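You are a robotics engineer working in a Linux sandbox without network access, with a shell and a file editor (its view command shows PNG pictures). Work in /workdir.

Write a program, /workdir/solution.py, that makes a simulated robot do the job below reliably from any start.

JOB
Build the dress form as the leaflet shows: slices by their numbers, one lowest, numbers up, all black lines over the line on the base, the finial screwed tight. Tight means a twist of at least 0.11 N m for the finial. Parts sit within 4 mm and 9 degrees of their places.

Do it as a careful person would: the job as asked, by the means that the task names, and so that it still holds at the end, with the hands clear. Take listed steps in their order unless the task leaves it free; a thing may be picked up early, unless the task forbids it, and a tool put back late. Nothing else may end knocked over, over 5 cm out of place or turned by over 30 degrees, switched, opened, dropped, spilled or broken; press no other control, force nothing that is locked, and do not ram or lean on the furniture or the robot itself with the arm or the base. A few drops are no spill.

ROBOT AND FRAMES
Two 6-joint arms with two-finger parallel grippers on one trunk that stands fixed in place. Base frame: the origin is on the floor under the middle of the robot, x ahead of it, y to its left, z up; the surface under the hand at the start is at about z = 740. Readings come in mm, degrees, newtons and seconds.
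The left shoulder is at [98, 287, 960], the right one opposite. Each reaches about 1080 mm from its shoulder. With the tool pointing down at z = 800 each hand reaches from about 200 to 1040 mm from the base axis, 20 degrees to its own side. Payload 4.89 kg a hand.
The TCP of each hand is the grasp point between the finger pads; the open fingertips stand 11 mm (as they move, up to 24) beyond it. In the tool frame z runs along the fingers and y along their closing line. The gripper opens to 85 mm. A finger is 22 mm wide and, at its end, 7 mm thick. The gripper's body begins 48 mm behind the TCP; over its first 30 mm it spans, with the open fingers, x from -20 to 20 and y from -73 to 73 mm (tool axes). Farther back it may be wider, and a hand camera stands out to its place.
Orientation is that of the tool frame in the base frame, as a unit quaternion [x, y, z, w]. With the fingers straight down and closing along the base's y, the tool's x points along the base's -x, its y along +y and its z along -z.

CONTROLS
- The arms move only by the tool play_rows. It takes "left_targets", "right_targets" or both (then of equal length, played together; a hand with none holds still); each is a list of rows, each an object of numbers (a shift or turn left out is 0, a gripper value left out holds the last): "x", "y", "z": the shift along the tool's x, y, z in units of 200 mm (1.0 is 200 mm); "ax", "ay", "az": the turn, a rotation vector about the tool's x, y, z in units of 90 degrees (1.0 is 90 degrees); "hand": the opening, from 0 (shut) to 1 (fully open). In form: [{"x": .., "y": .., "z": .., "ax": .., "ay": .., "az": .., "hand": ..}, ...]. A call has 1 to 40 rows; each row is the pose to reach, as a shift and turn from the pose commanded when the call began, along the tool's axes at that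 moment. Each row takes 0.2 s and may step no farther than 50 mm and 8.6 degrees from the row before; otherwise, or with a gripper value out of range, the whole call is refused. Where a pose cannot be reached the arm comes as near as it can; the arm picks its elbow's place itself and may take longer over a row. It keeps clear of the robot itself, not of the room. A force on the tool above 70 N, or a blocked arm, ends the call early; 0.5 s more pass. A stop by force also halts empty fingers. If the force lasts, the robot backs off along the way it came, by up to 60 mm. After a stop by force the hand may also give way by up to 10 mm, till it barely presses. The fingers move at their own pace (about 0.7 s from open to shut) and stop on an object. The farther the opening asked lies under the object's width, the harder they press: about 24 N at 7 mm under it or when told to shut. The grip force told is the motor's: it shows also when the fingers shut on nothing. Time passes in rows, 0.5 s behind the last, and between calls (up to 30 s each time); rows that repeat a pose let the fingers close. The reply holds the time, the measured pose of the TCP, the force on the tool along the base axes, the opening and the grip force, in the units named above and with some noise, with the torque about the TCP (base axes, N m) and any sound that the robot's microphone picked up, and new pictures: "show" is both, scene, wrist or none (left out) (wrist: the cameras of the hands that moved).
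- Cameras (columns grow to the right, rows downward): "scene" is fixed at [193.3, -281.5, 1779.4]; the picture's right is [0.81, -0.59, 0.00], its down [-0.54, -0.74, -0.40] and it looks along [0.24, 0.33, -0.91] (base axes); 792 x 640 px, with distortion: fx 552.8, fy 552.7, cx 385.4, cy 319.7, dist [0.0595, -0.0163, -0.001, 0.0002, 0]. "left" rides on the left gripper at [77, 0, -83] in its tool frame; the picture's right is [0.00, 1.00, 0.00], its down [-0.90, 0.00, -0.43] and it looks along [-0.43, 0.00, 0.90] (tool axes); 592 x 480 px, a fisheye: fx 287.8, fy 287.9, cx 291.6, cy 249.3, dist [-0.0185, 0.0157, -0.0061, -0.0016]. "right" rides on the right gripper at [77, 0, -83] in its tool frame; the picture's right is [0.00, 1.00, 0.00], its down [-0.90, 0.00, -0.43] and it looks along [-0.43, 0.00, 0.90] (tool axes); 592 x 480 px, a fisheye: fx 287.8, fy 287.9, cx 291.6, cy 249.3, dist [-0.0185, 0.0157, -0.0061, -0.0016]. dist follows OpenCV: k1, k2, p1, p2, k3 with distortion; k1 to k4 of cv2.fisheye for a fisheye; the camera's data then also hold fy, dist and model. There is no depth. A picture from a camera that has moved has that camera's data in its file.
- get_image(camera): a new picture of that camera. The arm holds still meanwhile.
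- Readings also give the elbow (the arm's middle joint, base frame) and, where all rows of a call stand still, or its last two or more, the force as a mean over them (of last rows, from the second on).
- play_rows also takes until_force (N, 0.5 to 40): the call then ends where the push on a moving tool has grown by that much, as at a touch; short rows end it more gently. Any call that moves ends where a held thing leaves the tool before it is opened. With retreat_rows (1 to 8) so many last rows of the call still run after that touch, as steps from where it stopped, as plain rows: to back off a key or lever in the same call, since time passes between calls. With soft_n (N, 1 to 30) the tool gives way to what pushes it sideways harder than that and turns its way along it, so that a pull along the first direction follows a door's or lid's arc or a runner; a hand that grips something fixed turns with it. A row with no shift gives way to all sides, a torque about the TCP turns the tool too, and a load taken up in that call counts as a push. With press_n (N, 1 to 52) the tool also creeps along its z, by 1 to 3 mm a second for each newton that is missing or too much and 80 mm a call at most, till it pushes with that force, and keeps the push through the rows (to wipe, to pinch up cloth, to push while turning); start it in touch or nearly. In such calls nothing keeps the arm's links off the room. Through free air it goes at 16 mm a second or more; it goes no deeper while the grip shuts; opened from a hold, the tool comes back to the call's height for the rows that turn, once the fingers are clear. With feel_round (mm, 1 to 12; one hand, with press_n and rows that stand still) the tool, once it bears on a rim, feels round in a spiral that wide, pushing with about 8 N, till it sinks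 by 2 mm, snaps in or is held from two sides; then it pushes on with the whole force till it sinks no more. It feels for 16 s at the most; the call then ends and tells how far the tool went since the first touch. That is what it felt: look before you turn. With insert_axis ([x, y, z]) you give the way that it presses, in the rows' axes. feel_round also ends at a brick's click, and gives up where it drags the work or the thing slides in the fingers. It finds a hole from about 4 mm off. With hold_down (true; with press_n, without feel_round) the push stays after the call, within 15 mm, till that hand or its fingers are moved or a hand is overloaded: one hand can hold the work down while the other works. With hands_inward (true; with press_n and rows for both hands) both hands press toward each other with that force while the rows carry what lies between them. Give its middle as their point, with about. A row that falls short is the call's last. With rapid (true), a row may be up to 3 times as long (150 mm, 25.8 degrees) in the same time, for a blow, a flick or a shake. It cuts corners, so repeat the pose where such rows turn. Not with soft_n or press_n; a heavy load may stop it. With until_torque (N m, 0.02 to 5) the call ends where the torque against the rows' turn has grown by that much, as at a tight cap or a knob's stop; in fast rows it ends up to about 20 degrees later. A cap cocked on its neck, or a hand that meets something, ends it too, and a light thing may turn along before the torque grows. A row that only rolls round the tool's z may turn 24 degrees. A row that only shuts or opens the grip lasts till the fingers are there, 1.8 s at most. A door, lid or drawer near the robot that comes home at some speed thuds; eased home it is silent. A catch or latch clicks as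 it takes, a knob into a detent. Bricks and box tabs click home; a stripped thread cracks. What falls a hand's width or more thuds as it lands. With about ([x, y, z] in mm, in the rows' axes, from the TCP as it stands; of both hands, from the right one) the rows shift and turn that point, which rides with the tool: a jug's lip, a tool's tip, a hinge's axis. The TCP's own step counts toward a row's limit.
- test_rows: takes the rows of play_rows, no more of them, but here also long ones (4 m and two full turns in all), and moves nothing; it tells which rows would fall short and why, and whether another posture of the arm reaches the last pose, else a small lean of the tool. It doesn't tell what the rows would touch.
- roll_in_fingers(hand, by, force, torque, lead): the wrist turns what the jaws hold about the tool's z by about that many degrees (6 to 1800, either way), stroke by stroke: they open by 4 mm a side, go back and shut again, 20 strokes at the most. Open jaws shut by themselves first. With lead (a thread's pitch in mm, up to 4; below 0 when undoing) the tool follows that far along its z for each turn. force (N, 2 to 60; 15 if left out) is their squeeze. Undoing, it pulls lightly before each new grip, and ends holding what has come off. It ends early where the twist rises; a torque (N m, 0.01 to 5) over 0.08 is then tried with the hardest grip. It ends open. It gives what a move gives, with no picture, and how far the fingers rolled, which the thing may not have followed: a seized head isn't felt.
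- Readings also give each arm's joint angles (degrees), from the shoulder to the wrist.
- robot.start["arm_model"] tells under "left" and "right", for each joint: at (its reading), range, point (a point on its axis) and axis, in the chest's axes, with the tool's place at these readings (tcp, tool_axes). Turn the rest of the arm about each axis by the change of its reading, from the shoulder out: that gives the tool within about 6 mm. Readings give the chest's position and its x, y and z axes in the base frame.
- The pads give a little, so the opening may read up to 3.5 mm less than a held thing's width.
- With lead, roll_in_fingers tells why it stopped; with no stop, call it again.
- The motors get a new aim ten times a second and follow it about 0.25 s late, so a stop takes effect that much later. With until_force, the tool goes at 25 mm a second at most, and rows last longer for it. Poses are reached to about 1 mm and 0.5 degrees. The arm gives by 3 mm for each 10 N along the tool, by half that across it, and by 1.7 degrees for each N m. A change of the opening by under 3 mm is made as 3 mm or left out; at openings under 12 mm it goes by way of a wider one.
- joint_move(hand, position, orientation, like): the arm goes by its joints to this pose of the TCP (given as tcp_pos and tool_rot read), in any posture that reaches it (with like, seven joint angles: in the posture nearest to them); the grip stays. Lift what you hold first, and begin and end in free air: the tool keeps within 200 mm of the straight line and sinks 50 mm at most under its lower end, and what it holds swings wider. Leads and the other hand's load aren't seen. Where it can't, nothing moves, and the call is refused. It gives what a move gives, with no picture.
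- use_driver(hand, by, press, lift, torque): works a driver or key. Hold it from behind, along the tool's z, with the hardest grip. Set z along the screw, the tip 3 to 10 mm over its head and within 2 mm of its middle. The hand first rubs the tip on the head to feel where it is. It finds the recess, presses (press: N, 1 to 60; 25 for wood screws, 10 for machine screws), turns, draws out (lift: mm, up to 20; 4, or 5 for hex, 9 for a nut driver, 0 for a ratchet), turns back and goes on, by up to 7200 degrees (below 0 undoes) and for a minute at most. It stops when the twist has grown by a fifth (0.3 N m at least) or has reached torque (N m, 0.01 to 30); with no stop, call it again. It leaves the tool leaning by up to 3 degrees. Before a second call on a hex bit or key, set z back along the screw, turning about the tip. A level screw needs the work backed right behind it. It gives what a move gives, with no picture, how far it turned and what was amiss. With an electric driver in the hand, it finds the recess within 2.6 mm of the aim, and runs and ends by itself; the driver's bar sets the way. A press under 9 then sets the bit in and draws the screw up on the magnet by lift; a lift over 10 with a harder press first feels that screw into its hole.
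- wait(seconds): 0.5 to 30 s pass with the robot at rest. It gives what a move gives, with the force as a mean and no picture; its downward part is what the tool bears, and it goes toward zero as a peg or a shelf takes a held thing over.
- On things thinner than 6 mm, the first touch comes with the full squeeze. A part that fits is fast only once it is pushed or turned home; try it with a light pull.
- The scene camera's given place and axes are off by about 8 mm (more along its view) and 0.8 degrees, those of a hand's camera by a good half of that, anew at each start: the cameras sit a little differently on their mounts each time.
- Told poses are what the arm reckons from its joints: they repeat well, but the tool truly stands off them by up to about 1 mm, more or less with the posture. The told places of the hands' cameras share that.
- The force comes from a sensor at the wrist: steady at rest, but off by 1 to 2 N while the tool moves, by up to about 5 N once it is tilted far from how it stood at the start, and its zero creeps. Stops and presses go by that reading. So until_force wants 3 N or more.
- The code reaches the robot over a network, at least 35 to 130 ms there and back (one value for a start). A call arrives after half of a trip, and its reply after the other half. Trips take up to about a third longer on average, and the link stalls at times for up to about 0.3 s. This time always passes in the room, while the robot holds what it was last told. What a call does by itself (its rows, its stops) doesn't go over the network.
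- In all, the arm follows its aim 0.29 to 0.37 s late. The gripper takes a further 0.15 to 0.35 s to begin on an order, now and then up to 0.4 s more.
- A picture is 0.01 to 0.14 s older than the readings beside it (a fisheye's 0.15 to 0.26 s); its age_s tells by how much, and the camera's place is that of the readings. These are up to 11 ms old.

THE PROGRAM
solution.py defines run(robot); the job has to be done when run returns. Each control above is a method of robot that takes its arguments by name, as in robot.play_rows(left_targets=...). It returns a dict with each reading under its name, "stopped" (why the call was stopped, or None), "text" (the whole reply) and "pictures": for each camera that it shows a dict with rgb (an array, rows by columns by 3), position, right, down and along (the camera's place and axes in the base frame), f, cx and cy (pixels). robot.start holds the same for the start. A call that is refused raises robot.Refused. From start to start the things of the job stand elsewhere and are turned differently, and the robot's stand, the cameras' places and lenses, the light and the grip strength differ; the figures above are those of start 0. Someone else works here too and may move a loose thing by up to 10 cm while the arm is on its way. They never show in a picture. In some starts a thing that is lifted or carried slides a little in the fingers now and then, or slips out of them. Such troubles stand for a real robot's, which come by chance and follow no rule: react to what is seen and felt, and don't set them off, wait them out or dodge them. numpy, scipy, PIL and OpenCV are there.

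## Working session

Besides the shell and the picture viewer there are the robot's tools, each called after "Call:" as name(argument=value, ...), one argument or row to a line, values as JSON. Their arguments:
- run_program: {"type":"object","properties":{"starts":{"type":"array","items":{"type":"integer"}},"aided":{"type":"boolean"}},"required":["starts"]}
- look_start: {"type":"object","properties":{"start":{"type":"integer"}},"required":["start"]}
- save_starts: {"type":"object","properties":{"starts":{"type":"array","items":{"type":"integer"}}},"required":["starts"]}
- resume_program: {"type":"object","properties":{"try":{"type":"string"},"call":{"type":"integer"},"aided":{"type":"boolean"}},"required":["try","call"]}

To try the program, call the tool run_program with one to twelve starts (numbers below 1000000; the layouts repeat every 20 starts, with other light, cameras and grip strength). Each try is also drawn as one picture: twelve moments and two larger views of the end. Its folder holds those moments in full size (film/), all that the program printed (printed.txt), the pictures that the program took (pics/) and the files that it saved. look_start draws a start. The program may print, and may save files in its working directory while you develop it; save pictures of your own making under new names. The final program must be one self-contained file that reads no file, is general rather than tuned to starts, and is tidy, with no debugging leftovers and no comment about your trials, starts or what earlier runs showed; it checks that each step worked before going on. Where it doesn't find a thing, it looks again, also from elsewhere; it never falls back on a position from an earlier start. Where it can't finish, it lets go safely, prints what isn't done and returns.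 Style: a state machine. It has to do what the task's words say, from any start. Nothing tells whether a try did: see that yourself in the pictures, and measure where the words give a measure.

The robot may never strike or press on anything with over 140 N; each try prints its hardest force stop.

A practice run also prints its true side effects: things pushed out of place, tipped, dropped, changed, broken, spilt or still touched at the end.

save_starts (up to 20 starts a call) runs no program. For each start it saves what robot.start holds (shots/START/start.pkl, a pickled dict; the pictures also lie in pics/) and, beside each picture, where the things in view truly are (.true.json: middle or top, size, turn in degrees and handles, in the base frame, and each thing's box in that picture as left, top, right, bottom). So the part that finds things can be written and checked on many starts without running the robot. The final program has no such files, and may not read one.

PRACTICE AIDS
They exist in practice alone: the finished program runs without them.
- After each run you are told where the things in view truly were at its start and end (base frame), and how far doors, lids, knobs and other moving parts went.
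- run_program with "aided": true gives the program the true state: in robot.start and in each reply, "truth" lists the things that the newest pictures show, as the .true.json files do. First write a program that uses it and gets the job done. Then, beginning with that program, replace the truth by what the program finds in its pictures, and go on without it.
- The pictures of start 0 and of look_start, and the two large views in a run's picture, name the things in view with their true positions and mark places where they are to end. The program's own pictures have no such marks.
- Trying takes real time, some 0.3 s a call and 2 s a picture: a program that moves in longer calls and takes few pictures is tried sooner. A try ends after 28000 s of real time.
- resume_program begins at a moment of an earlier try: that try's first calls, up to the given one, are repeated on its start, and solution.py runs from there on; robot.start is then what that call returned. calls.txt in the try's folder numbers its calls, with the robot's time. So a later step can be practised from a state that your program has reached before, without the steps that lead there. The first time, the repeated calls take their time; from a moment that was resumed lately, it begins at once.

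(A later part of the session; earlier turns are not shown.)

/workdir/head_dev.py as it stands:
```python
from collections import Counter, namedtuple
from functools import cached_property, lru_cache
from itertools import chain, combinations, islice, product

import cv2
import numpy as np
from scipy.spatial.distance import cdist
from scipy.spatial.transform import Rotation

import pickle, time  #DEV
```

```bash
cd /workdir && cat src/33* src/35* src/36*
```

```text
# ----------------------------------------------------------------------------- the table from above

def best_views(views, point, count):
    """The pictures that show a place from nearest and most steeply."""
    around = point + np.array([[0, 0, 0], [15, 0, 0], [-15, 0, 0], [0, 15, 0], [0, -15, 0]])
    seeing = [view for view in views if view.sees(view.project(around)).all()]
    return sorted(seeing, key=lambda view: -(view.eye - point)[2] / np.linalg.norm(view.eye - point) ** 2.5)[:count]


class Plan:
    """A map of the table from straight above, blended from several pictures."""

    def __init__(self, views, centre, half, step=1.0):
        self.grid, self.step = level_grid(centre, half, step), step
        total, weights = np.zeros(self.grid.shape, np.float32), np.zeros(self.grid.shape[:2], np.float32)
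        for view in views:
            tones, valid = view.plan(self.grid)
            sight = np.float32(view.eye) - self.grid
            steep = sight[..., 2] / np.linalg.norm(sight, axis=2)
            inset = cv2.distanceTransform((valid & (steep > 0.55)).astype(np.uint8), cv2.DIST_L2, 3)
            weight = np.minimum(inset / (25 / step), 1) ** 2 * steep ** 12 * (300 / sight[..., 2]) ** 2
            total += tones * weight[..., None]
            weights += weight
        self.valid = weights > 1e-5
        self.tones = total / np.maximum(weights, 1e-9)[..., None]
        self.tones[~self.valid] = 5.0
        self.red, self.yellow = self.tones[..., 0] - self.tones[..., 1], self.tones[..., 1] - self.tones[..., 2]

    def blurred(self, image, size):
        return cv2.GaussianBlur(image, (0, 0), size / self.step)

    def disc(self, diameter):
        return cv2.getStructuringElement(cv2.MORPH_ELLIPSE, (int(diameter / self.step) | 1,) * 2)

    def tinted(self, tint):
        if tint == "brown":
            return self.blurred(self.red - 0.55 * self.yellow, 1.5) > 0.085
        return (self.blurred(self.yellow, 1.5) > 0.52) & (self.blurred(self.red, 1.5) > 0.08)

    def blobs(self, mask, thinnest):
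        """Middle, area and long direction of each patch of a mask."""
        mask = cv2.morphologyEx(mask.astype(np.uint8), cv2.MORPH_CLOSE, self.disc(7))
        outlines = cv2.findContours(mask, cv2.RETR_EXTERNAL, cv2.CHAIN_APPROX_SIMPLE)[0]
        mask = cv2.morphologyEx(cv2.drawContours(mask, outlines, -1, 1, -1), cv2.MORPH_OPEN, self.disc(thinnest))
        count, labels = cv2.connectedComponents(mask)
        for label in range(1, count):
            points = self.grid[labels == label].astype(float)
            longest = np.linalg.eigh(np.cov(points[:, :2].T))[1][:, 1]
            yield points.mean(0), len(points) * self.step ** 2, azimuth(longest)

    def peaks(self, score, least, apart):
        """Cells where a score is highest within its surroundings, best first."""
        score = np.where(cv2.erode(self.valid.astype(np.uint8), self.disc(20)) > 0, score, 0).astype(np.float32)
        cells = np.argwhere((score >= cv2.dilate(score, self.disc(2 * apart))) & (score > least))
        return sorted(map(tuple, cells), key=lambda cell: -score[cell])

    def small_things(self):
        """Places where edges run in all directions, as round a small part and unlike along a rim."""
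        dx, dy = (cv2.Sobel(self.tones, -1, *order) / (8 * self.step) for order in ((1, 0), (0, 1)))
        size = np.sqrt((dx * dx + dy * dy).sum(2, keepdims=True)) + 0.03
        xx, yy, xy = (self.blurred((product / size ** 2).sum(2), 7) for product in (dx * dx, dy * dy, dx * dy))
        weaker = (xx + yy) / 2 - np.hypot((xx - yy) / 2, xy)
        return [self.grid[cell].astype(float) for cell in self.peaks(weaker, 0.03, 20)]

    def bores(self):
        """Places where a dark hole shows in a light ring."""
        radius = np.linalg.norm(level_grid((0, 0, 0), 12, self.step), axis=2)
        hole, ring = np.float32(radius < 5.5), np.float32((radius > 8) & (radius < 11.5))
        blue = self.tones[..., 2]
        darker = [cv2.filter2D(blue, -1, half / half.sum() - hole / hole.sum())
                  for half in (np.triu(ring), np.tril(ring), np.triu(ring)[::-1], np.tril(ring)[::-1])]
        return [self.grid[cell].astype(float) for cell in self.peaks(np.min(darker, axis=0), 0.05, 15)]

    def labels(self):
        """Poses at which the pattern on top of a slice shows: slot, white label and black line."""
        image = self.tones[..., 1:].mean(2)
        image -= self.blurred(image, 6)
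        spots = level_grid((0, 0, 0), 27, self.step)
        kinds = list(product((1, 12), range(0, 360, 15)))
        best, choice = np.zeros_like(image), np.zeros(image.shape, int)
        for index, (number, yaw) in enumerate(kinds):
            x, y, (x0, x1, y0, y1) = spots @ heading(yaw), spots @ heading(yaw + 90), label_box(number)
            label = (x > x0) & (x < x1) & (y > y0) & (y < y1)
            digits = (np.abs(x - (x0 + x1) / 2) < 0.22 * (x1 - x0)) & (np.abs(y) < 0.7 * y1)
            slot = (np.abs(x) < SLOT_LENGTH / 2) & (np.abs(y) < SLOT_WIDTH / 2)
            line = (np.abs(x) < 1.5) & (y < -5) & (y > -y1 - 9)
            pattern = np.float32(0.5 * label - 0.6 * digits - 0.6 * slot - line)
            pattern = self.blurred(pattern, 0.9) - self.blurred(pattern, 6)
            score = cv2.filter2D(image, -1, pattern / np.linalg.norm(pattern))
            choice[score > best] = index
            best = np.maximum(best, score)
        best /= np.sqrt(cv2.filter2D(image ** 2, -1, np.float32(self.disc(44))) + 1.5 / self.step ** 2)
        return [pose(self.grid[cell], turn(UP, kinds[choice[cell]][1])) for cell in self.peaks(best, 0.3, 20)]


# ----------------------------------------------------------------------------- finding the base and its surroundings

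MAT_HEIGHT = 8.0
MAT_HALF = np.array([160.0, 150.0, MAT_HEIGHT])
LEAFLET_WIDTH, LEAFLET_LENGTH = 420.0, 300.0


def find_base(views, table):
    """Where the base stands, as a pose without its turn, or None."""
    plan = Plan(views, (600, 0, table + 12), (450, 650), 2.5)
    radius = np.linalg.norm(level_grid((0, 0, 0), 80, plan.step), axis=2)
    disc, rim = np.float32(radius < BASE.radius - 4), np.float32((radius > BASE.radius + 4) & (radius < 80))
    score = cv2.filter2D(np.float32(plan.tinted("brown")), -1, disc / disc.sum() - rim / rim.sum())
    cells = plan.peaks(score, 0.5, 60)
    if not cells:
        return None
    T = pose((*plan.grid[cells[0]][:2], table))
    return fit(BASE, T, best_views(views, T[:3, 3], 6), (10, 6, 3, 2, 1), (20, 20, 0.01, 0.01, 0.01, 0.01))[0]


def find_line(base, views):
    """The direction of the dark line between two white ones on the base, and how well it shows."""
    angles, radii = np.arange(0, 360, 0.5), np.arange(26, 52, 2.0)
    out = np.array([heading(a) for a in angles])[:, None]
    middle = base[:3, 3] + out * radii[:, None] + np.interp(radii, *BASE.rings[:0:-1, 1::-1].T)[:, None] * UP
    score, count = np.zeros(len(angles)), np.zeros(len(angles))
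    for view in views:
        tones, valid = view.plan(np.stack([middle + np.cross(UP, out) * side for side in (-8, -3.5, 0, 3.5, 8)]))
        blue, valid = tones[..., 2], valid.all(0)
        stripes = np.minimum(blue[1] - (blue[0] + blue[2]) / 2, blue[3] - (blue[4] + blue[2]) / 2)
        score += (stripes * valid).sum(1)
        count += valid.sum(1)
    score /= count + len(radii) / 2
    return float(angles[score.argmax()]), float(score.max())


def find_wall(views, base):
    """The y at which the table's wood gives way to the wall on the right."""
    plan = Plan(views, base[:3, 3] + (-30, -600, 0), (200, 250), 2.5)
    yellow = np.ma.masked_array(plan.blurred(plan.yellow, 3), cv2.erode(np.uint8(plan.valid), plan.disc(20)) == 0)
    step = np.ma.median(yellow[:, 8:] - yellow[:, :-8], axis=0).filled(0)
    step[(~yellow.mask[:, :-8]).mean(0) < 0.3] = 0
    return float(plan.grid[0, np.argmax(step > 0.5 * step.max()) + 10, 1])


def find_mats(views, base):
    """Poses of the two grey mats."""
    plan = Plan(views, base[:3, 3] + (-60, 0, MAT_HEIGHT), (260, 580), 4.0)
    grey = np.clip((np.percentile(plan.yellow[plan.valid], 50) - 0.12 - plan.yellow) / 0.1, -1, 1) * plan.valid
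    grey = np.float32(np.where(plan.tones.mean(2) > np.log(225), -1, grey))
    spots, yaws = level_grid((0, 0, 0), 220, plan.step), np.arange(-90, 90, 3)
    scores = np.array([cv2.filter2D(grey, -1, np.float32((np.abs(spots @ turn(UP, yaw)) < MAT_HALF).all(2)),
                                    borderType=cv2.BORDER_CONSTANT) for yaw in yaws])
    felt = Shape([(0, 0.1), (0.1, 0.1)], box_mark(-156, 156, -146, 146, MAT_HEIGHT, -1))
    poses = [pose((*plan.grid[cell][:2], base[2, 3]), turn(UP, yaws[scores[:, cell[0], cell[1]].argmax()]))
             for cell in plan.peaks(scores.max(0), 1200, 250)[:2]]
    return [fit(felt, T, best_views(views, T[:3, 3], 5), (12, 6, 3, 2), (20, 20, 0.01, 0.01, 0.01, 5))[0] for T in poses]


def raised_spots(views):
    """Places of marks that two views show alike."""
    sift = cv2.SIFT_create(900)
    features = [sift.detectAndCompute(cv2.cvtColor(view.rgb, cv2.COLOR_RGB2GRAY), 1 - view.hidden) for view in views]
    spots = [np.zeros((0, 3))]
    for (a, (keys_a, marks_a)), (b, (keys_b, marks_b)) in combinations(zip(views, features), 2):
        if min(len(keys_a), len(keys_b)) < 10:
            continue
        found = [m for m, n in cv2.BFMatcher().knnMatch(marks_a, marks_b, k=2) if m.distance < 0.7 * n.distance]
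        if found:
            u = a.rays([keys_a[m.queryIdx].pt for m in found]) @ a.T[:3, :3].T
            v = b.rays([keys_b[m.trainIdx].pt for m in found]) @ b.T[:3, :3].T
            normal, line = np.cross(u, v), b.eye - a.eye
            depth = (np.cross(line, v) * normal).sum(1) / ((normal ** 2).sum(1) + 1e-9)
            good = (np.abs(unit(normal) @ line) < 2) & (np.linalg.norm(normal, axis=1) > 0.15) & (depth > 80)
            spots.append((a.eye + u * depth[:, None])[good])
    return np.concatenate(spots)


def find_leaflet(views, base):
    """Pose of the middle of the leaflet's foot, with x up its slope and z out of its face, or None."""
    spots = raised_spots(views)
    offsets = spots - base[:3, 3]
    spots = spots[(offsets[:, 0] > 80) & (offsets[:, 0] < 500) & (offsets[:, 2] > 20) & (offsets[:, 2] < 330)]
    if len(spots) < 20:
        return None
    corners = spots[np.random.default_rng(0).integers(len(spots), size=(3, 600))]
    normals = unit(np.cross(corners[1] - corners[0], corners[2] - corners[0]))
    on_plane = np.abs(normals @ spots.T - (normals * corners[0]).sum(1)[:, None]) < 4
    votes = on_plane.sum(1) * (np.abs(normals[:, 0]) > 0.5)
    if votes.max() < 15:
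        return None
    spots = spots[on_plane[votes.argmax()]]
    normal = np.linalg.svd(spots - spots.mean(0), full_matrices=False)[2][2]
    normal *= -np.sign(normal[0])
    across = unit(np.cross(normal, UP))
    slope = np.cross(across, normal)
    foot = spots.mean(0) - slope * (spots.mean(0)[2] - base[2, 3]) / slope[2]
    T = pose(foot, np.column_stack([slope, across, normal]))
    sheet = apply(T, level_grid((70, 0, 0), (55, LEAFLET_WIDTH), 3.0))
    seen = [np.ma.masked_array(tones[..., 1] - tones[..., 2], ~valid) for tones, valid in (v.plan(sheet) for v in views)]
    yellow = np.ma.median(np.ma.concatenate(seen), axis=0).filled(0.25)
    width = int(LEAFLET_WIDTH / 3)
    middle = (np.convolve(yellow, np.ones(width), "valid").argmin() + width / 2) * 3 - LEAFLET_WIDTH
    return T @ pose((0, middle, 0))


# ----------------------------------------------------------------------------- finding parts

LEVEL = (8, 8, 0.01, 0.01, 0.01, 8)  # the spread of a fit in which a thing stays level and at its height
TINTS = {"ball": "brown", "column": "brown", "plate": "brown", "finial": "brown", "dish": "brass", "cap": "brass"}


def is_slice(name):
    return name.startswith("slice")


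def is_keyed(name):
    return name == "plate" or is_slice(name)


def tilt(T):
    return angle_between(T[:3, 2], UP)


def is_level(T):
    return tilt(T) < 1


STROKES = {  # the digits' pen strokes in tenths of a millimetre, as x y pairs
    "0": [(0, 52, -22, 40, -31, 0, -22, -40, 0, -52, 22, -40, 31, 0, 22, 40, 0, 52)],
    "1": [(-30, 31, 5, 53, 5, -51), (-30, -51, 36, -51)],
    "2": [(-29, 32, -20, 48, 0, 53, 20, 47, 29, 28, 20, 6, -15, -23, -31, -51, 33, -51)],
    "3": [(-29, 34, -18, 49, 2, 53, 22, 46, 28, 28, 18, 9, -5, 3, 20, -4, 31, -25, 22, -45, 0, -51, -21, -46, -31, -32)],
    "4": [(21, -52, 21, 53, 12, 53, -38, -20, -38, -26, 40, -26)],
    "5": [(28, 51, -25, 51, -29, 0, 0, 11, 23, 4, 33, -20, 24, -44, 0, -52, -21, -47, -31, -34)],
    "6": [(25, 39, 15, 50, 0, 52, -21, 40, -30, 0, -22, -39, 0, -50, 22, -42, 30, -20, 22, 1, 3, 8, -26, -7)],
    "7": [(-32, 51, 32, 51, 2, 0, -12, -52)],
    "8": [(0, 3, -22, 11, -28, 30, -19, 48, 0, 53, 19, 48, 28, 30, 22, 11, -23, -6, -31, -26, -22, -46, 0, -52, 22, -46,
           31, -26, 23, -6, 0, 3)],
    "9": [(-25, -39, -15, -50, 0, -52, 21, -40, 30, 0, 22, 39, 0, 50, -22, 42, -30, 20, -22, -1, -3, -8, 26, 7)],
    ".": [(0, -43, 0, -47)],
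}


@lru_cache(maxsize=None)
def label_picture(number):
    """A number as it stands on its label, in cells of half a millimetre."""
    text = f"{number}." if number in (6, 9) else str(number)
    size, places = (0.73, (-35, 35)) if number > 9 else (1.0, (-23, 47) if "." in text else (0,))
    ink = np.zeros((160, 180), np.uint8)
    for sign, place in zip(text, places):
        lines = [np.int32(np.reshape(stroke, (-1, 2)) * [size, -size] + [90 + place, 80]) for stroke in STROKES[sign]]
        cv2.polylines(ink, lines, False, 255, int(21 * size))
    return -cv2.GaussianBlur(cv2.resize(np.float32(ink), (36, 32), interpolation=cv2.INTER_AREA), (0, 0), 1.1)


def read_label(number, T, views):
    """How well the label of a slice at this pose shows the number (a correlation)."""
    x0, x1, y0, y1 = label_box(number)
    scale = (x1 - x0) / 17.25
    xs, ys = (x0 + x1) / 2 + (np.arange(32) - 15.5) * scale / 2, (13.5 - np.arange(28)) * scale / 2
    cells = apply(T, np.stack(np.broadcast_arrays(xs[None], ys[:, None], SLICE_HEIGHT), -1))
    seen = sum(np.exp(view.plan(cells)[0].mean(2)) for view in views)
    return float(cv2.matchTemplate(label_picture(number), np.float32(seen), cv2.TM_CCOEFF_NORMED).max())


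def shows_number(name, T, view):
    """Whether a slice's own number is the one that reads best on its label."""
    readings = {f"slice {number}": read_label(number, T, [view]) for number in range(1, 13)}
    note('reads', round(readings[name], 2), round(max(v for k, v in readings.items() if k != name), 2))  #DEV
    return readings[name] > max(0.5, max(readings.values()) - 0.03)


def find_slices(plan, views, room, known):
    """Likely (score, name, pose) of each slice whose label shows in the plan."""
    faces = [Shape([(SLICE_HEIGHT - 0.1, 0.1), (SLICE_HEIGHT, 0.1)], SHAPES[name].marks) for name in ("slice 1", "slice 12")]
    choices = []
    for top in [top for top in plan.labels() if room.holds(top[:3, 3]) and not covered(top[:3, 3], known)][:26]:
        near = best_views(views, top[:3, 3], 4)
        guesses = [shifted(T, (top[:3, 3] - apply(T, SLICE_HEIGHT * UP)) * (1, 1, 0))
                   for T in room.rests(SHAPES["slice 4"], top)]
        T, quality = max((fit(face, T, near, (3.5, 2, 1, 1), (5, 5, 5, 8, 8, 8)) for face, T in product(faces, guesses)),
                         key=lambda result: result[1])
        if quality < 0.2:
            continue
        readings = {number: read_label(number, T, near[:2]) for number in range(1, 13)}
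        for number in sorted(readings, key=readings.get)[-3:]:
            if readings[number] > max(0.5, max(readings.values()) - 0.12):
                placed, quality = fit(SHAPES[f"slice {number}"], T, near, (2, 1, 1))
                if quality > 0.25:
                    choices.append((read_label(number, placed, near[:2]) + quality, f"slice {number}", placed))
    return choices


def ways_to_lie(name, direction):
    """Rotations in which a part may lie, each with a handicap for being unusual."""
    over = turn([1, 0, 0], 180)
    yaws = range(0, 360, 30)
    if is_slice(name):
        return [(turn(UP, yaw) @ over, 0.05) for yaw in yaws]
    ways = [(turn(UP, direction), 0.0)]
    if name in ("dish", "column", "plate", "cap"):
        ways.append((turn(UP, direction) @ over, 0.08))
    if name in ("ball", "column", "neck", "finial"):
        side = {"ball": 72, "finial": 77}.get(name, 90)
        ways += [(turn(heading(yaw), side), 0.03) for yaw in yaws[:6 if name == "neck" else 12]]
    return ways


def fit_anyhow(name, spot, direction, views, room):
    """The score and pose of a part near a spot, however it lies."""
    shape = SHAPES[name]
    tries = [(*fit(shape, T, views[:3], (6, 3), (8, 8, 1, 4, 4, 10)), handicap)
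             for R, handicap in ways_to_lie(name, direction) for T in room.rests(shape, pose(spot - R @ shape.middle, R))]
    tries = [(*refit(name, T, views, room), handicap) for T, _, handicap in sorted(tries, key=lambda t: t[2] - t[1])[:4]]
    return max(((quality - handicap - 0.04 * max(0, abs(room.height_over(shape, T)) - 2), T)
                for T, quality, handicap in tries), key=lambda result: result[0])


def refit(name, T, views, room, reaches=(3, 2, 1, 1)):
    """Fit a loose part anew from about its pose; where it can lie level and nearly does, it is taken as level."""
    shape = SHAPES[name]
    T, quality = fit(shape, T, views, reaches, (8, 8, 3, 5, 5, 8))
    if tilt(T) < 12:
        middle, R = apply(T, shape.middle), swing(T[:3, 2], UP) @ T[:3, :3]
        level = room.rests(shape, pose(middle - R @ shape.middle, R))[0]
        if is_level(level):
            level, level_quality = fit(shape, level, views, (2, 1, 1), LEVEL)
            if level_quality > 0.85 * quality:
                return level, level_quality
    return T, quality


def has_gone(name, view, room):
    """Whether a picture shows a loose part's place plainly, and the part isn't there."""
    shape, T = SHAPES[name], room.loose[name]
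    middle = apply(T, shape.middle)
    sight = np.linspace(middle, view.eye, 40)[2:]
    if (np.linalg.norm(view.eye - middle) > 280 or unit(view.eye - middle)[2] < 0.6
            or view.sees(view.project(apply(T, shape.wall))).mean() < 0.95 or room.clearance(sight, 12.0, [name]) < 0):
        return False
    note('  nb', name, round(fit(shape, T, [view], (3, 2, 1), (2, 2, 1, 2, 2, 2))[1], 2))  #DEV
    return fit(shape, T, [view], (3, 2, 1), (2, 2, 1, 2, 2, 2))[1] < 0.14


def covered(point, things):
    """Whether a place of the table lies under or at the edge of one of these (shape, pose) pairs."""
    column = point + np.arange(-20, 30, 4)[:, None] * UP
    return any(shape.distance(apply(inverse(T), column)).min() < 6 for shape, T in things)


def find_parts(names, views, room, centre, half):
    """Look for the named parts in an area of the table; returns the poses of those found."""
    plan = Plan(views, (*centre[:2], room.table + 17), half)
    known, found = room.things(without=names), {}

    def take(choices):
        for _, name, T in sorted(choices, key=lambda choice: -choice[0]):
            middle = apply(T, SHAPES[name].middle)
            if name not in found and not covered(middle, known):
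                known.append((SHAPES[name], T))
                if name in names:
                    found[name] = refit(name, T, best_views(views, middle, 5), room)[0]

    def tried(name, spot, direction=0):
        near = best_views(views, spot, 5)
        if near and name not in found and room.holds(spot) and not covered(spot, known):
            score, T = fit_anyhow(name, spot, direction, near, room)
            note('try', name, spot, round(score, 2), round(tilt(T)))  #DEV
            if score > 0.25:
                yield score, name, T

    def unexplained(spots, count):
        return [spot for spot in spots if room.holds(spot) and not covered(spot, known)][:count]

    if any(map(is_slice, names)):
        take(find_slices(plan, views, room, known))
    for tint in ("brown", "brass"):
        take([choice for spot, area, direction in plan.blobs(plan.tinted(tint), 13) for name in names
              if TINTS.get(name) == tint and 0.35 < area / SHAPES[name].footprint < 1.8
              for choice in tried(name, spot, direction)])
    if "neck" in names:
        take([choice for spot in unexplained(plan.bores(), 5) for choice in tried("neck", spot)])
    if len(names) - len(found) <= 3:
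        take([choice for spot in unexplained(plan.small_things(), 6) for name in names
              for direction in ((0, 45, 90, 135) if name == "plate" else (0,)) for choice in tried(name, spot, direction)])
    return found
```

```bash
cd /workdir && cat src/38* src/40* src/42* src/44* dev_tail.py
```

```text
# ----------------------------------------------------------------------------- the room

class Room:
    """What is known of the table and of the things on it."""

    def __init__(self, camera):
        self.table = 740.0
        self.camera = np.array(camera, float)  # the fixed camera, which the arms keep away from
        self.base = self.leaflet = self.wall = None
        self.mats = []
        self.loose = {}  # poses of the parts on the table
        self.built = {}  # poses of the parts on the rod, in the base's frame

    def things(self, without=()):
        """(shape, pose) of everything that stands on the table."""
        things = [(SHAPES[name], T) for name, T in self.loose.items() if name not in without]
        if self.base is not None and "form" not in without:
            things += [(BASE, self.base), (ROD, self.base)]
            things += [(SHAPES[name], self.base @ T) for name, T in self.built.items()]
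        return things

    def next_seat(self):
        """The height on the rod at which the next part comes to rest."""
        return BASE_TOP + sum(DISH_FLOOR if name == "dish" else SHAPES[name].height for name in self.built)

    def off_mats(self, points):
        """How far points lie outside the mats, seen from above; below zero over one."""
        beyond = [(np.abs(apply(inverse(T), points)[..., :2]) - MAT_HALF[:2]).max(-1) for T in self.mats]
        return np.min(beyond + [np.full(np.shape(points)[:-1], 999.0)], axis=0)

    def off_leaflet(self, points):
        """How far points lie from the leaflet and its prop; while it is unknown, from all behind the base."""
        if self.base is None:
            return points[..., 2] - self.table - ROD_TOP
        if self.leaflet is None:
            return np.maximum(self.base[0, 3] + 100 - points[..., 0], points[..., 2] - self.table - ROD_TOP)
        local = apply(inverse(self.leaflet), points)
        top = apply(self.leaflet, (LEAFLET_LENGTH, 0, 0))[2]
        return np.max([local[..., 2], np.abs(local[..., 1]) - LEAFLET_WIDTH / 2, points[..., 2] - top], axis=0)

    def holds(self, spot):
        """Whether a loose part could lie at this spot."""
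        ahead, aside = spot[:2] - self.base[:2, 3]
        return -275 < ahead < 330 and self.wall < spot[1] and aside < 640 and self.off_leaflet(spot) > 0

    def height_over(self, shape, T, margin=0.0):
        """How high a shape hangs over the table or the mats, these grown by a margin."""
        points = apply(T, shape.wall)
        return float((points[..., 2] - self.table - MAT_HEIGHT * (self.off_mats(points) < margin)).min())

    def rests(self, shape, T):
        """Poses over the same place in which a shape would rest: as it is turned, or leaning on a mat's edge."""
        middle = apply(T, shape.middle)
        beyond = self.off_mats(middle)
        level = shifted(T, -self.height_over(shape, T, -2 if beyond > 3 else 3) * UP)
        if not -5 < beyond < shape.radius + 3:
            return [level]
        outward = self.off_mats(middle + 2 * np.eye(3)) - self.off_mats(middle - 2 * np.eye(3))
        leaning = [pose(middle, turn(np.cross(UP, outward), a)) @ pose(-middle) @ T for a in range(3, 40, 3)]
        leaning = min((shifted(L, -self.height_over(shape, L) * UP) for L in leaning),
                      key=lambda L: apply(L, shape.middle)[2])
        perched = beyond > 3 and self.height_over(shape, level, -99) > 1
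        return [leaning] if perched else [level, leaning]

    def clearance(self, points, radii=0.0, without=()):
        """The least room between these spheres and everything but the table top and the mats."""
        gaps = [(self.off_leaflet(points) - radii).min() - 4, (np.linalg.norm(points - self.camera, axis=1) - radii).min() - 70]
        if self.wall is not None:
            gaps.append((points[:, 1] - self.wall - radii).min() - 10)
        for shape, T in self.things(without):
            near = np.linalg.norm(points - apply(T, shape.middle), axis=1) - radii < shape.radius + shape.height / 2 + 40
            if near.any():
                gaps.append((shape.distance(apply(inverse(T), points)) - radii)[near].min())
        return float(min(gaps))


# ----------------------------------------------------------------------------- arm kinematics

class Kinematics:
    """Closed-form model of one arm with its elbow up and its wrist as it stands at the start.

    The arms mirror each other, so the left one is solved as the right one in a mirrored room.
    """

    def __init__(self, side, start):
        model = start["arm_model"][side]
        points = np.array(model["point"]) + start["chest position"]
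        self.mirror = np.array([1.0, -1.0 if side == "left" else 1.0, 1.0])
        self.root = points[0] * self.mirror
        across = np.array(model["axis"][1])
        self.offset = abs((points[5] - points[0]) @ across)
        self.upper = float(np.linalg.norm(np.cross(points[3] - points[0], across)))
        self.fore = float(np.linalg.norm(points[4] - points[3]))
        self.link = abs((points[6] - points[5]) @ model["axis"][5])
        self.reach = float(np.linalg.norm(np.cross(np.array(model["tcp"]) + start["chest position"] - points[5],
                                                   model["axis"][5])))
        self.limits = np.delete(np.array(model["range"]), 2, axis=0)

    def solve(self, T):
        """Joint angles and the corners of the arm from shoulder to wrist, or None out of reach."""
        x, z = T[:3, 0] * self.mirror, T[:3, 2] * self.mirror
        wrist = T[:3, 3] * self.mirror - self.reach * z
        d = wrist - self.root
        if np.hypot(d[0], d[1]) < self.offset + 60:
            return None
        q1 = azimuth(d) - np.degrees(np.arcsin(self.offset / np.hypot(d[0], d[1])))
        out, across = heading(q1), heading(q1 + 90)
        axis = unit(np.cross(z, across))
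        knuckle = wrist - self.link * axis
        end = knuckle - self.offset * across
        span = np.linalg.norm(end - self.root)
        cosine = (span ** 2 - self.upper ** 2 - self.fore ** 2) / (2 * self.upper * self.fore)
        if abs(cosine) >= 1:
            return None
        q3 = np.arccos(cosine)
        q2 = (np.arctan2((end - self.root) @ out, end[2] - self.root[2])
              - np.arctan2(self.fore * np.sin(q3), self.upper + self.fore * cosine))
        elbow = self.root + self.upper * (np.sin(q2) * out + np.cos(q2) * UP)
        q4 = np.degrees(q2 + q3 - np.arctan2(-axis[2], axis @ out))
        q5 = angle_between(z, across)
        q6 = np.degrees(np.arctan2(np.cross(-axis, x) @ z, -axis @ x))
        joints = np.array([q1, np.degrees(q2), np.degrees(q3), q4, q5, q6])
        shoulder = self.offset * across
        corners = np.array([self.root + shoulder, elbow + shoulder, elbow, end, knuckle, wrist])
        return joints, corners * self.mirror

    def slack(self, joints):
        """Degrees left before a joint's end, a stretched elbow or a straight wrist."""
        ends = np.minimum(joints - self.limits[:, 0], self.limits[:, 1] - joints).min()
        return float(min(ends, joints[2] - 15, joints[4] - 12, 165 - joints[4]))

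    def between(self, A, B, share):
        """The pose part way from A to B, rolling the way round that the last joint allows."""
        za, zb = A[:3, 2], B[:3, 2]
        bend = Rotation.from_matrix(swing(za, zb)).as_rotvec()
        T = pose(A[:3, 3] + share * (B[:3, 3] - A[:3, 3]), Rotation.from_rotvec(bend * share).as_matrix() @ A[:3, :3])
        rest = (swing(za, zb) @ A[:3, :3]).T @ B[:3, :3]
        roll = azimuth(rest[:, 0])
        first, last, unrolled = self.solve(A), self.solve(B), self.solve(pose(B[:3, 3], swing(za, zb) @ A[:3, :3]))
        if first and last and unrolled:
            carried = first[0][5] + wrapped(unrolled[0][5] - first[0][5])
            roll += 360 * round(((last[0][5] - carried) * self.mirror[1] - roll) / 360)
        return T @ pose(rotation=turn(UP, roll * share))


# ----------------------------------------------------------------------------- the gripper (tool frame, mm)

FULL_OPENING = 85.0
PAD_HALF_WIDTH = 11.0


def fingertip(width):
    """How far the fingertips stand beyond the TCP at this opening."""
    return np.sqrt(57.0 ** 2 - ((width - 11.8) / 2) ** 2) - 32.7


def prism(x0, x1, corners, spacing=11.0):
    """Points on the edges of a polygon in y and z that is drawn out along x."""
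    corners = np.array(corners, float)
    rim = np.concatenate([np.linspace(a, b, int(np.linalg.norm(b - a) / spacing) + 1, endpoint=False)
                          for a, b in zip(corners, np.roll(corners, -1, 0))])
    return np.array([(x, y, z) for x in np.linspace(x0, x1, int((x1 - x0) / 18) + 2) for y, z in rim])


@lru_cache(maxsize=None)
def gripper_pieces(width):
    """Convex pieces of the gripper at an opening: two fingers, two linkages, palm, rear box and camera."""
    tip, y = fingertip(width), width / 2
    finger = prism(-PAD_HALF_WIDTH, PAD_HALF_WIDTH, [(y, tip), (y + 7, tip), (y + 13, tip - 6), (y + 13, tip - 38),
                                                     (y, tip - 38)])
    linkage = prism(-18, 18, [(y, tip - 38), (y + 31, tip - 44), (68, -78), (64, -92), (8, -80)], 16)
    other = np.array([1, -1, 1])
    return (finger, finger * other, linkage, linkage * other,
            prism(-15, 15, [(-22, -48), (22, -48), (40, -80), (-40, -80)], 16),
            prism(-55, -29, [(-22, -82), (22, -82), (22, -118), (-22, -118)], 16),
            prism(58, 94, [(-17, -84), (17, -84), (17, -113), (-17, -113)], 18))


# ----------------------------------------------------------------------------- moving a hand

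class Trouble(Exception):
    """A move did not go as it was meant to."""


class Hand:
    """One arm with its gripper and camera."""

    def __init__(self, robot, side):
        self.robot, self.side = robot, side
        self.arm = Kinematics(side, robot.start)
        self.mount = np.eye(4)
        self.home = pose((340, 440, 1220) if side == "left" else (340, -320, 1220), tool_axes(180, 0))
        self.read(robot.start)
        self.aim, self.opening = self.T, FULL_OPENING
        self.part = self.hold = None  # the name of what it holds, and its pose in the tool's frame

    def read(self, reply):
        self.reply = reply
        self.T = pose(reply[f"{self.side}_tcp_pos"], Rotation.from_quat(reply[f"{self.side}_tool_rot"]).as_matrix())
        self.force = np.array(reply.get(f"{self.side}_mean force", reply[f"{self.side}_force"]))
        self.width, self.squeeze = reply[f"{self.side}_grip_width"], reply[f"{self.side}_finger_force"]

    def row(self, T):
        step = inverse(self.aim) @ T
        values = [*step[:3, 3] / 200, *Rotation.from_matrix(step[:3, :3]).as_rotvec(degrees=True) / 90]
        return dict(zip(("x", "y", "z", "ax", "ay", "az", "hand"), map(float, values + [self.opening / FULL_OPENING])))

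    def call(self, poses, **options):
        """Play one call's rows; returns why it was stopped, or None."""
        self.read(self.robot.play_rows(**{f"{self.side}_targets": [self.row(T) for T in poses]}, **options))
        stopped, run = self.reply["stopped"], unit(poses[-1][:3, 3] - self.aim[:3, 3])
        if "press_n" in options:
            self.aim = pose(self.T[:3, 3], poses[-1][:3, :3])
        elif not stopped:
            self.aim = poses[-1]
        elif "row's line" in stopped:
            self.aim = shifted(self.aim, run * ((self.T[:3, 3] - self.aim[:3, 3]) @ run))
        else:
            self.aim = self.T
        note(self.side[0], len(poses), options or '', self.aim[:3, 3], 'err', vec(self.T @ pose(rotation=self.aim[:3, :3].T)) - [*self.aim[:3, 3], 0, 0, 0], 'F', self.force, 'w', self.width, self.squeeze, 't', self.reply['clock'], stopped and stopped[:90] or '', ' '.join(l for l in self.reply['text'].split('\n') if 'short' in l or 'sound' in l or 'went' in l))  #DEV
        return stopped

    def steps(self, A, B, pace):
        """Poses from A to B, a row apart, easing in and out."""
        shares = np.linspace(0, 1, 13)
        fine = [self.arm.between(A, B, share) for share in shares]
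        rows = np.cumsum([0] + [max(mm / 44, degrees / 7.6, 1e-6) / pace for mm, degrees in map(gap, fine, fine[1:])])
        for count in range(1, 400):
            speeds = np.minimum(1, 0.34 * np.minimum(np.arange(count) + 1.5, np.arange(count)[::-1] + 0.6))
            if speeds.sum() >= rows[-1]:
                break
        return [self.arm.between(A, B, share) for share in np.interp(np.cumsum(speeds) / speeds.sum(), rows / rows[-1], shares)]

    def move(self, *goals, pace=1.0):
        """Go through free air by way of these poses."""
        poses = [T for A, B in zip((self.aim,) + goals, goals) for T in self.steps(A, B, pace)] + [goals[-1]]
        while poses:
            count = next((k for k, T in enumerate(poses[:40]) if gap(self.aim, T)[1] > 170), 40)
            stopped, poses = self.call(poses[:count]), poses[count:]
            if stopped:
                raise Trouble(stopped)
        mm, degrees = gap(self.aim, self.T)
        if mm > 4 or degrees > 2:
            self.aim = self.T
            raise Trouble("the arm fell short")
        self.aim = self.arm.between(self.aim, self.T, 0.3)

    def feel(self, goal, force, stride=5.0):
        """Go straight toward a pose, this many mm a row, until a push of this force is met; tells whether it was."""
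        count = int(np.clip(np.ceil(gap(self.aim, goal)[0] / stride), 1, 39))
        stopped = self.call([self.arm.between(self.aim, goal, (k + 1) / count) for k in range(count)], until_force=force)
        if stopped and "row's line" not in stopped:
            raise Trouble(stopped)
        return bool(stopped)

    def set_opening(self, opening):
        self.opening = float(np.clip(opening, 0, FULL_OPENING))
        self.call([self.aim])

    def look(self):
        """A picture from this hand, with its own fingers marked."""
        view = View(self.robot.get_image(camera=self.side)["pictures"][self.side])
        view.T = view.told @ self.mount
        for piece in gripper_pieces(round(self.width))[:5]:
            view.hide(apply(self.T, piece))
        view.hidden = cv2.dilate(view.hidden, np.ones((7, 7)))
        return view


def viewpoint(target, toward, lean, distance):
    """The tool pose from which a hand's camera has a target well in view."""
    R = tool_axes(toward, lean)
    return pose(target - R @ (np.array([77, 0, -83]) + distance * np.array([-0.34, 0, 0.94])), R)


import os
np.set_printoptions(precision=2, suppress=True, linewidth=200)
_log = open('log.txt', 'w'); _n = [0]; _t0 = time.time()
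def note(*a):
    print(*a, file=_log); _log.flush()
def vec(T): return np.concatenate([T[:3, 3], Rotation.from_matrix(T[:3, :3]).as_rotvec(degrees=True)])
def snap(tag, v, things, T, mm=45, size=300):
    c = apply(T, (0, 0, 6)); uv = v.project(c); k = size / 2 / (mm / np.linalg.norm(c - v.eye) * v.focal[0])
    rgb = v.rgb[:, :, ::-1].copy(); rgb[v.hidden > 0, 2] = np.maximum(rgb[v.hidden > 0, 2], 70)
    im = cv2.warpAffine(rgb, np.array([[k, 0, size / 2 - uv[0] * k], [0, k, size / 2 - uv[1] * k]]), (size, size), flags=cv2.INTER_CUBIC)
    im = (255 * (im / 255.) ** 0.7).astype(np.uint8)
    for sh, P in things:
        for p in (v.project(apply(P, sh.edges(apply(inverse(P), v.eye))[0])) - uv) * k + size / 2:
            cv2.circle(im, (int(p[0] * 16), int(p[1] * 16)), 12, (0, 255, 0), -1, cv2.LINE_AA, 4)
    _n[0] += 1; cv2.imwrite(f"s{_n[0]:03d}_{tag.replace(' ', '_')}.jpg", im)
    pickle.dump(({k: x for k, x in v.__dict__.items() if k != 'tones'}, T), open(f"s{_n[0]:03d}.pkl", 'wb'))
    note('   snap', _n[0])
def keep_room(job):
    _n[0] += 1
    pickle.dump((job.room.__dict__, [h.mount for h in job.hands], [{k: x for k, x in v.__dict__.items() if k != 'tones'} for v in job.views[:18]]), open(f'room{_n[0]:03d}.pkl', 'wb'))
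```

```bash
cd /workdir && cat src/46* lib.py
```

```text
# ----------------------------------------------------------------------------- planning

THREADING_LEAN = 55.0  # at this lean of the tool the rod passes between the fingers and clears the camera
HOVER = 45.0
SOFT_SQUEEZE = 5.0  # the slices are soft: the jaws shut only this far under their width
GRIPS = {  # height of the grip on each part, and how far the pads reach below it
    "ball": (14, 10), "dish": (8, 6), "column": (22, 10), "plate": (5, 3.5), "neck": (7, 5.5), "cap": (4, 2.5),
    "finial": (18.5, 10), **{f"slice {number}": (6, 4.5) for number in range(1, 13)}}
PAD = level_grid((0, -19, 0), (PAD_HALF_WIDTH, 19), 0.5).reshape(-1, 3)[:, [0, 2, 1]]

# hold: the part's pose in the tool's frame; rest: how the part is turned when set down, or None if it is to be threaded
Grasp = namedtuple("Grasp", "hand hold opening rest")


@lru_cache(maxsize=None)
def grip_span(name):
    """A part's width between the pads, and the point in the middle between them."""
    height, reach = GRIPS[name]
    z, _, half, shift, _ = SHAPES[name].rings.T
    levels = np.linspace(height - reach, min(height + 15, z[-1]), 30)
    low, high = np.interp(levels, z, shift - half).min(), np.interp(levels, z, shift + half).max()
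    return high - low, np.array([0, (low + high) / 2, height])


def hold_for(name, R, down, reach):
    """A part's pose in a tool that is turned by R against it, with the pads reaching this far down past the grip."""
    width, point = grip_span(name)
    depths = PAD @ unit((down @ R) * (1, 0, 1))
    spot = PAD[np.abs(depths - depths.max() + reach) < 0.4].mean(0) + fingertip(width) * UP
    return inverse(pose(point - R @ spot, R))


def threading_hold(name, direction):
    """The hold for putting a part on the rod: from the side, but the finial from above."""
    return hold_for(name, tool_axes(direction, 0 if name == "finial" else THREADING_LEAN), -UP, GRIPS[name][1])


def turns_of(name):
    """The directions, in a part's frame, from which it can be taken."""
    return (0, 180) if is_keyed(name) else range(0, 360, 20)


class Planner:
    """Chooses grasps, places and routes that keep an arm clear of the room and of the other, parked arm."""

    def __init__(self, room, hands):
        self.room, self.hands = room, hands
        corners = [np.vstack([hand.arm.solve(hand.home)[1], hand.home[:3, 3]]) for hand in hands]
        self.parked = [np.linspace(line[:-1], line[1:], 5).reshape(-1, 3) for line in corners]

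    @staticmethod
    def links(hand, T):
        """The joint angles at a pose, and centres and radii of spheres round the arm; None out of reach."""
        solution = hand.arm.solve(T)
        if solution is None or hand.arm.slack(solution[0]) < 4:
            return None
        joints, (shoulder, upper, elbow, end, knuckle, wrist) = solution
        runs = [(shoulder, upper, 7, 62), (elbow, end, 7, 52), (end, knuckle, 3, 60), (wrist, wrist, 1, 58),
                (wrist, apply(T, -115 * UP), 4, 42)]
        return (joints, np.concatenate([np.linspace(a, b, count) for a, b, count, _ in runs]),
                np.concatenate([np.full(count, radius) for *_, count, radius in runs]))

    def clearance(self, hand, T, opening, without=(), hold=None):
        """The least room round an arm at a pose; below zero where it collides or cannot be.

        The things named in without don't count; with a hold, the first of them is carried in the hand.
        """
        links, room = self.links(hand, T), self.room
        if links is None:
            return -99.0
        _, centres, radii = links
        gripper = apply(T, np.concatenate(gripper_pieces(round(opening))))
        if (gripper[:, 2] - MAT_HEIGHT * (room.off_mats(gripper) < 2)).min() < room.table + 0.9:
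            return -1.0
        carried = [] if hold is None else [apply(T @ hold, SHAPES[without[0]].wall[:, ::4]).reshape(-1, 3)]
        points = np.concatenate([centres, gripper] + carried)
        radii = np.concatenate([radii, np.zeros(len(points) - len(radii))])
        others = self.parked[self.hands[0] is hand]
        outer, outer_radii = points[14::4], radii[14::4]
        own = np.concatenate([centres[:10], np.linspace(centres[0] - 250 * UP, centres[0], 4)])
        return min(room.clearance(points, radii, without),
                   (centres[:, 2] - radii[:len(centres)]).min() - room.table - MAT_HEIGHT,
                   (np.maximum(points[:, 0] - 175, points[:, 2] - 790) - radii)[7:].min(),
                   (cdist(points[:len(centres)], others).min(1) - radii[:len(centres)]).min() - 90,
                   (cdist(outer, others).min(1) - outer_radii).min() - 90,
                   (cdist(outer[1:], own).min(1) - outer_radii[1:]).min() - 70)

    def leg_is_clear(self, hand, A, B, *outfit):
        ends = [self.clearance(hand, T, *outfit) for T in (A, B)]
        mm, degrees = gap(A, B)
        count = int(max(mm / 14, degrees / 4)) + 2
        before, most = hand.arm.solve(A), 5 if degrees < 1 and abs(A[2, 3] - B[2, 3]) > 0.95 * mm else 14
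        for share in np.arange(1, count + 1) / count:
            T = hand.arm.between(A, B, share)
            needed = min(most, ends[0] + 0.1 * share * mm, max(ends[1], 2) + 0.1 * (1 - share) * mm) - 1.5
            if self.clearance(hand, T, *outfit) < needed:
                return False
            now = hand.arm.solve(T)
            if now is None or (before is not None and np.abs(now[0] - before[0]).max() > 30):
                return False
            before = now
        return True

    def route(self, hand, start, goal, opening, without=(), hold=None):
        """Poses by way of which a hand gets to a goal, or None."""
        if self.clearance(hand, goal, opening, without, hold) < 1:
            return None

        def raised(T, height):
            return shifted(T, max(0, self.room.table + height - T[2, 3]) * UP)

        ways = [[]] + [[raised(T, height) for T in ends] for height in (130, 220, 350)
                       for ends in ((goal,), (start,), (start, goal))]
        for x, y, lift in product((500, 650), (200, 0, 350), (350, 0)):
            middle = pose((x, y * hand.arm.mirror[1] * -1, self.room.table + 380), tool_axes(180, 0))
            ways.append([raised(start, lift), middle, raised(goal, lift)])
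        back = start @ pose(-70 * UP)
        ways += [[back], [back, raised(back, 350)], [back, raised(back, 350), raised(goal, 350)]]
        for way in ways:
            poses = [start] + [T for T in way if min(max(gap(T, start)), max(gap(T, goal))) > 1] + [goal]
            if all(self.leg_is_clear(hand, A, B, opening, without, hold) for A, B in zip(poses, poses[1:])):
                return poses[1:]
        return None

    def pick_room(self, hand, name, T, hold):
        """The room for taking a part that lies at T, and the opening to come with."""
        tool, width, best = T @ inverse(hold), grip_span(name)[0], (-99.0, FULL_OPENING)
        closed = self.clearance(hand, tool, width, [name])
        for spare in (22, 11) if closed > 0 else ():
            opening = min(width + spare, FULL_OPENING)
            room = min([closed] + [self.clearance(hand, shifted(tool, lift * UP), opening, [name]) for lift in (0, 20, HOVER)])
            best = max(best, (min(room, spare), opening))
        return best

    def threading_room(self, hand, name, hold, seat):
        """The room for taking a held part down the rod, looking at the rod first and leaving afterwards."""
        width = grip_span(name)[0]
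        tools = [self.room.base @ pose(z * UP) @ seat @ inverse(hold) for z in np.linspace(self.room.next_seat(), ROD_TOP + 12, 4)]
        tools += [tools[0] @ pose(-70 * UP), behind(tools[-1])]
        joints = [hand.arm.solve(T) for T in tools]
        if any(solution is None for solution in joints) or np.ptp([solution[0][5] for solution in joints]) > 90:
            return -99.0
        slack = min(hand.arm.slack(solution[0]) for solution in joints)
        return min([2 * slack] + [self.clearance(hand, T, min(width + 14, FULL_OPENING), ["form", name]) for T in tools])

    def rated_seats(self, hand, name, hold):
        """(room, turn on the rod) of the ways to thread a part so held, roomiest first."""
        yaws = (0,) if is_slice(name) else (0, 180) if is_keyed(name) else range(0, 360, 20)
        seats = [pose(rotation=turn(UP, yaw)) for yaw in yaws]
        rated = [(self.threading_room(hand, name, hold, seat), seat) for seat in seats]
        return sorted((entry for entry in rated if entry[0] > 6), key=lambda entry: -entry[0])

    def seats(self, hand, name, hold):
        """Turns on the rod for a held part: roomy ones that need little turning of the hand first."""
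        def cost(entry):
            return gap(hand.aim, self.room.base @ entry[1] @ inverse(hold))[1] / 12 - min(entry[0], 45)
        return [seat for _, seat in sorted(self.rated_seats(hand, name, hold), key=cost)]

    def direct_grasps(self, name, T, needed=4):
        """Grasps on a part that lies level at T with which it can be threaded, best first."""
        grasps = []
        for hand, direction in product(self.hands, turns_of(name)):
            hold = threading_hold(name, direction)
            pick, opening = self.pick_room(hand, name, T, hold)
            if pick > needed:
                rated = self.rated_seats(hand, name, hold) if is_keyed(name) else [(30, None)]
                if rated:
                    score = min(pick, 16) + min(rated[0][0], 30) / 3 - self.effort(hand, T @ inverse(hold))
                    grasps.append((score, Grasp(hand, hold, opening, None)))
        return [grasp for _, grasp in sorted(grasps, key=lambda entry: -entry[0])]

    @staticmethod
    def effort(hand, T):
        """A small cost for reaching across to the other side and for coming near a joint's end."""
        return max(0, T[1, 3] * hand.arm.mirror[1]) / 30 + max(0, 25 - hand.arm.slack(hand.arm.solve(T)[0])) / 5

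    def righting_grasps(self, name, T):
        """Grasps on a part, however it lies, for setting it down elsewhere, upright if that can be; best first."""
        grasps, down = [], -T[2, :3]
        for hand, direction, lean in product(self.hands, turns_of(name), (0, 15, -15, 30, -30, 45, 60)):
            jaws = heading(direction - 90)
            if abs(jaws @ down) > 0.45:
                continue
            z = turn(jaws, lean) @ unit(down - jaws * (jaws @ down))
            R = np.column_stack([np.cross(jaws, z), jaws, z])
            left = leftover_tilt(R)
            rest = turn(jaws, -left)
            if abs(left) > (20 if tilt(T) < 130 else 95 if name == "column" else 75):
                left, rest = 120, T[:3, :3]
            for reach in np.arange(GRIPS[name][1] if tilt(T) < 60 else min(9, SHAPES[name].height / 2 - 1.5), 0, -2)[:4]:
                hold = hold_for(name, R, down, reach)
                pick, opening = self.pick_room(hand, name, T, hold)
                gripper = apply(inverse(hold), np.concatenate(gripper_pieces(round(grip_span(name)[0]))))
                if pick > 2 and (gripper @ rest[2]).min() > (SHAPES[name].wall @ rest[2]).min() + 0.5:
                    cost = abs(left) / 2 + abs(lean) / 15 + 12 * abs(jaws @ down) + self.effort(hand, T @ inverse(hold))
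                    grasps.append((min(pick, 16) + 2 * min(reach, 6) - cost, Grasp(hand, hold, opening, rest)))
                    break
        return [grasp for _, grasp in sorted(grasps, key=lambda entry: -entry[0])]

    def free_spots(self, name):
        """Level places with room for a part, those in front of the base first."""
        room, radius = self.room, SHAPES[name].radius
        spots = level_grid(room.base[:3, 3] + (-60, 0, 0), (150, 400), 25.0).reshape(-1, 3).astype(float)
        spots = spots[np.abs(room.off_mats(spots)) > radius + 18]
        spots[:, 2] += MAT_HEIGHT * (room.off_mats(spots) < 0)
        spots = sorted(spots, key=lambda spot: np.linalg.norm(spot - room.base[:3, 3] + (140, 0, 0)))
        return (spot for spot in spots if room.clearance(spot[None] + 6 * UP, np.array([radius]), [name]) > 25)

    def places(self, hand, name, hold, rest):
        """Poses at which a held part can be set down and from which it can be taken again for its next step."""
        shape, opening = SHAPES[name], min(grip_span(name)[0] + 16, FULL_OPENING)
        lying = angle_between(rest[:, 2], UP) > 45
        for needed, spot in ((needed, spot) for needed in (14, 5) for spot in islice(self.free_spots(name), 40)):
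            options = []
            for yaw in range(0, 360, 30):
                T = pose(spot, turn(UP, yaw) @ rest)
                T = shifted(T, -self.room.height_over(shape, T) * UP)
                tool = T @ inverse(hold)
                if min(self.clearance(hand, shifted(tool, lift * UP), opening, [name]) for lift in (1, HOVER)) > needed:
                    options.append((self.effort(hand, tool) + gap(hand.aim, tool)[1] / 60, yaw, T))
            for _, yaw, T in sorted(options, key=lambda option: option[:2]):
                if lying:
                    onward = any(grasp.rest[2, 2] > T[2, 2] + 0.2 for grasp in self.righting_grasps(name, T)[:3])
                else:
                    level = pose(spot, turn(UP, azimuth(T[:, 0])))
                    onward = self.workable(name, level, self.direct_grasps(name, level, needed)[:3])
                if onward:
                    yield T

    def destination(self, hand, name, hold, rest, start):
        """Where a part so held is to go: its turn on the rod or its place, and the tool's pose before that; or None."""
        if rest is None:
            goals = ((seat, behind(self.room.base @ pose((ROD_TOP + 10) * UP) @ seat @ inverse(hold)))
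                     for seat in self.seats(hand, name, hold))
        else:
            goals = ((T, shifted(T @ inverse(hold), HOVER * UP)) for T in self.places(hand, name, hold, rest))
        return next((goal for goal in islice(goals, 5)
                     if self.route(hand, start, goal[1], grip_span(name)[0], [name], hold)), None)

    def workable(self, name, T, grasps):
        """The first of these grasps for which there are routes to the part and onward with it, or None."""
        for grasp in grasps:
            hand, over = grasp.hand, shifted(T @ inverse(grasp.hold), HOVER * UP)
            if (self.route(hand, hand.home, over, grasp.opening, [name])
                    and self.destination(hand, name, grasp.hold, grasp.rest, over)):
                return grasp
        return None

    def best_grasp(self, name, T):
        """For threading if the part lies well, else for setting it down where it does; None if it can't be taken."""
        direct = self.workable(name, T, self.direct_grasps(name, T)[:6]) if is_level(T) else None
        return direct or self.workable(name, T, self.righting_grasps(name, T)[:12])


def leftover_tilt(R):
    """How far a part still leans, about the jaws, when a tool turned by R against it leans as far as the table allows."""
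    lean = np.degrees(np.arctan2(R[2, 0], -R[2, 2]))
    if -56 <= lean <= 62:
        return float(min(lean + 36, 0))
    return float(min(wrapped(lean - 62), wrapped(lean + 48), key=abs))


def behind(T):
    """The pose from which a tool that is to be at T sees the rod past the part it holds."""
    return shifted(T, -55 * unit(T[:3, 0] * (1, 1, 0)))


import glob
exec(open('/workdir/head_dev.py').read())
for _f in sorted(glob.glob('/workdir/src/[1-4]*.py')): exec(compile(open(_f).read(),_f,'exec'))
from dev import *
def vec(T): return np.concatenate([T[:3,3],Rotation.from_matrix(T[:3,:3]).as_rotvec(degrees=True)])
def survey(run):
    V={'left':[],'right':[],'scene':[]}
    for f in sorted(glob.glob(run+'/pics/*.png')):
        c=f.split('_')[-1][:-4]; v=View(loadpic(f)); v.file=f
        if c!='scene': v.hidden[295:,:215]=1; v.hidden[295:,375:]=1; v.hidden[415:]=1
        V[c].append(v)
    return V
np.set_printoptions(precision=2,suppress=True,linewidth=160)
import os
MOUNTS=pickle.load(open('/workdir/tmp/mounts.pkl','rb'))
def calibrated(s):
    V=survey(f'/workdir/runs/004_start{s}')
    for side in ('left','right'):
        for v in V[side]: v.T=v.told@MOUNTS['004',s,side]
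    return V
def closeups(s):
    out=[]
    for t,c,p,r in pickle.load(open(f'/workdir/runs/005_start{s}/log.pkl','rb')):
        v=View(p); v.T=v.told@MOUNTS['005',s,c]; v.hidden[295:,:215]=1; v.hidden[295:,375:]=1; v.hidden[415:]=1; out.append((t,v))
    return out
def overlay(v,things,c,mm=30,size=330,dots=True):
    c=np.array(c,float); uv=v.project(c); d=np.linalg.norm(c-v.eye); h=mm/d*v.focal[0]; k=size/2/h
    M=np.array([[k,0,size/2-uv[0]*k],[0,k,size/2-uv[1]*k]])
    rgb=v.rgb[:,:,::-1].copy(); rgb[v.hidden>0,2]=np.maximum(rgb[v.hidden>0,2],90)
    im=cv2.warpAffine(rgb,M,(size,size),flags=cv2.INTER_CUBIC)
    im=(255*(im/255.)**0.7).astype(np.uint8)
    for sh,T in things:
        P=apply(T,sh.edges(apply(inverse(T),v.eye))[0])
        for p in (v.project(P)-uv)*k+size/2: cv2.circle(im,(int(p[0]*16),int(p[1]*16)),16,(0,255,0),-1,cv2.LINE_AA,4)
    return im
def tilt(T): return angle_between(T[:3,2],UP)
DEBUG=False
def note(*a):
    if DEBUG: print(*a)
def room_of(s):
    f=f'/workdir/tmp/room{s}.pkl'; V=calibrated(s); views=V['left'][1:]+V['right'][1:]; r=Room([0,0,2000])
    if os.path.exists(f): r.__dict__.update(pickle.load(open(f,'rb'))); return r,views
    B=find_base(views,740); r.base=pose(B[:3,3],turn(UP,find_line(B,best_views(views,B[:3,3],8))[0]+90)); r.mats=find_mats(views,B); r.leaflet=find_leaflet(views,B); r.wall=find_wall(views,B)
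    pickle.dump(r.__dict__,open(f,'wb')); return r,views
```

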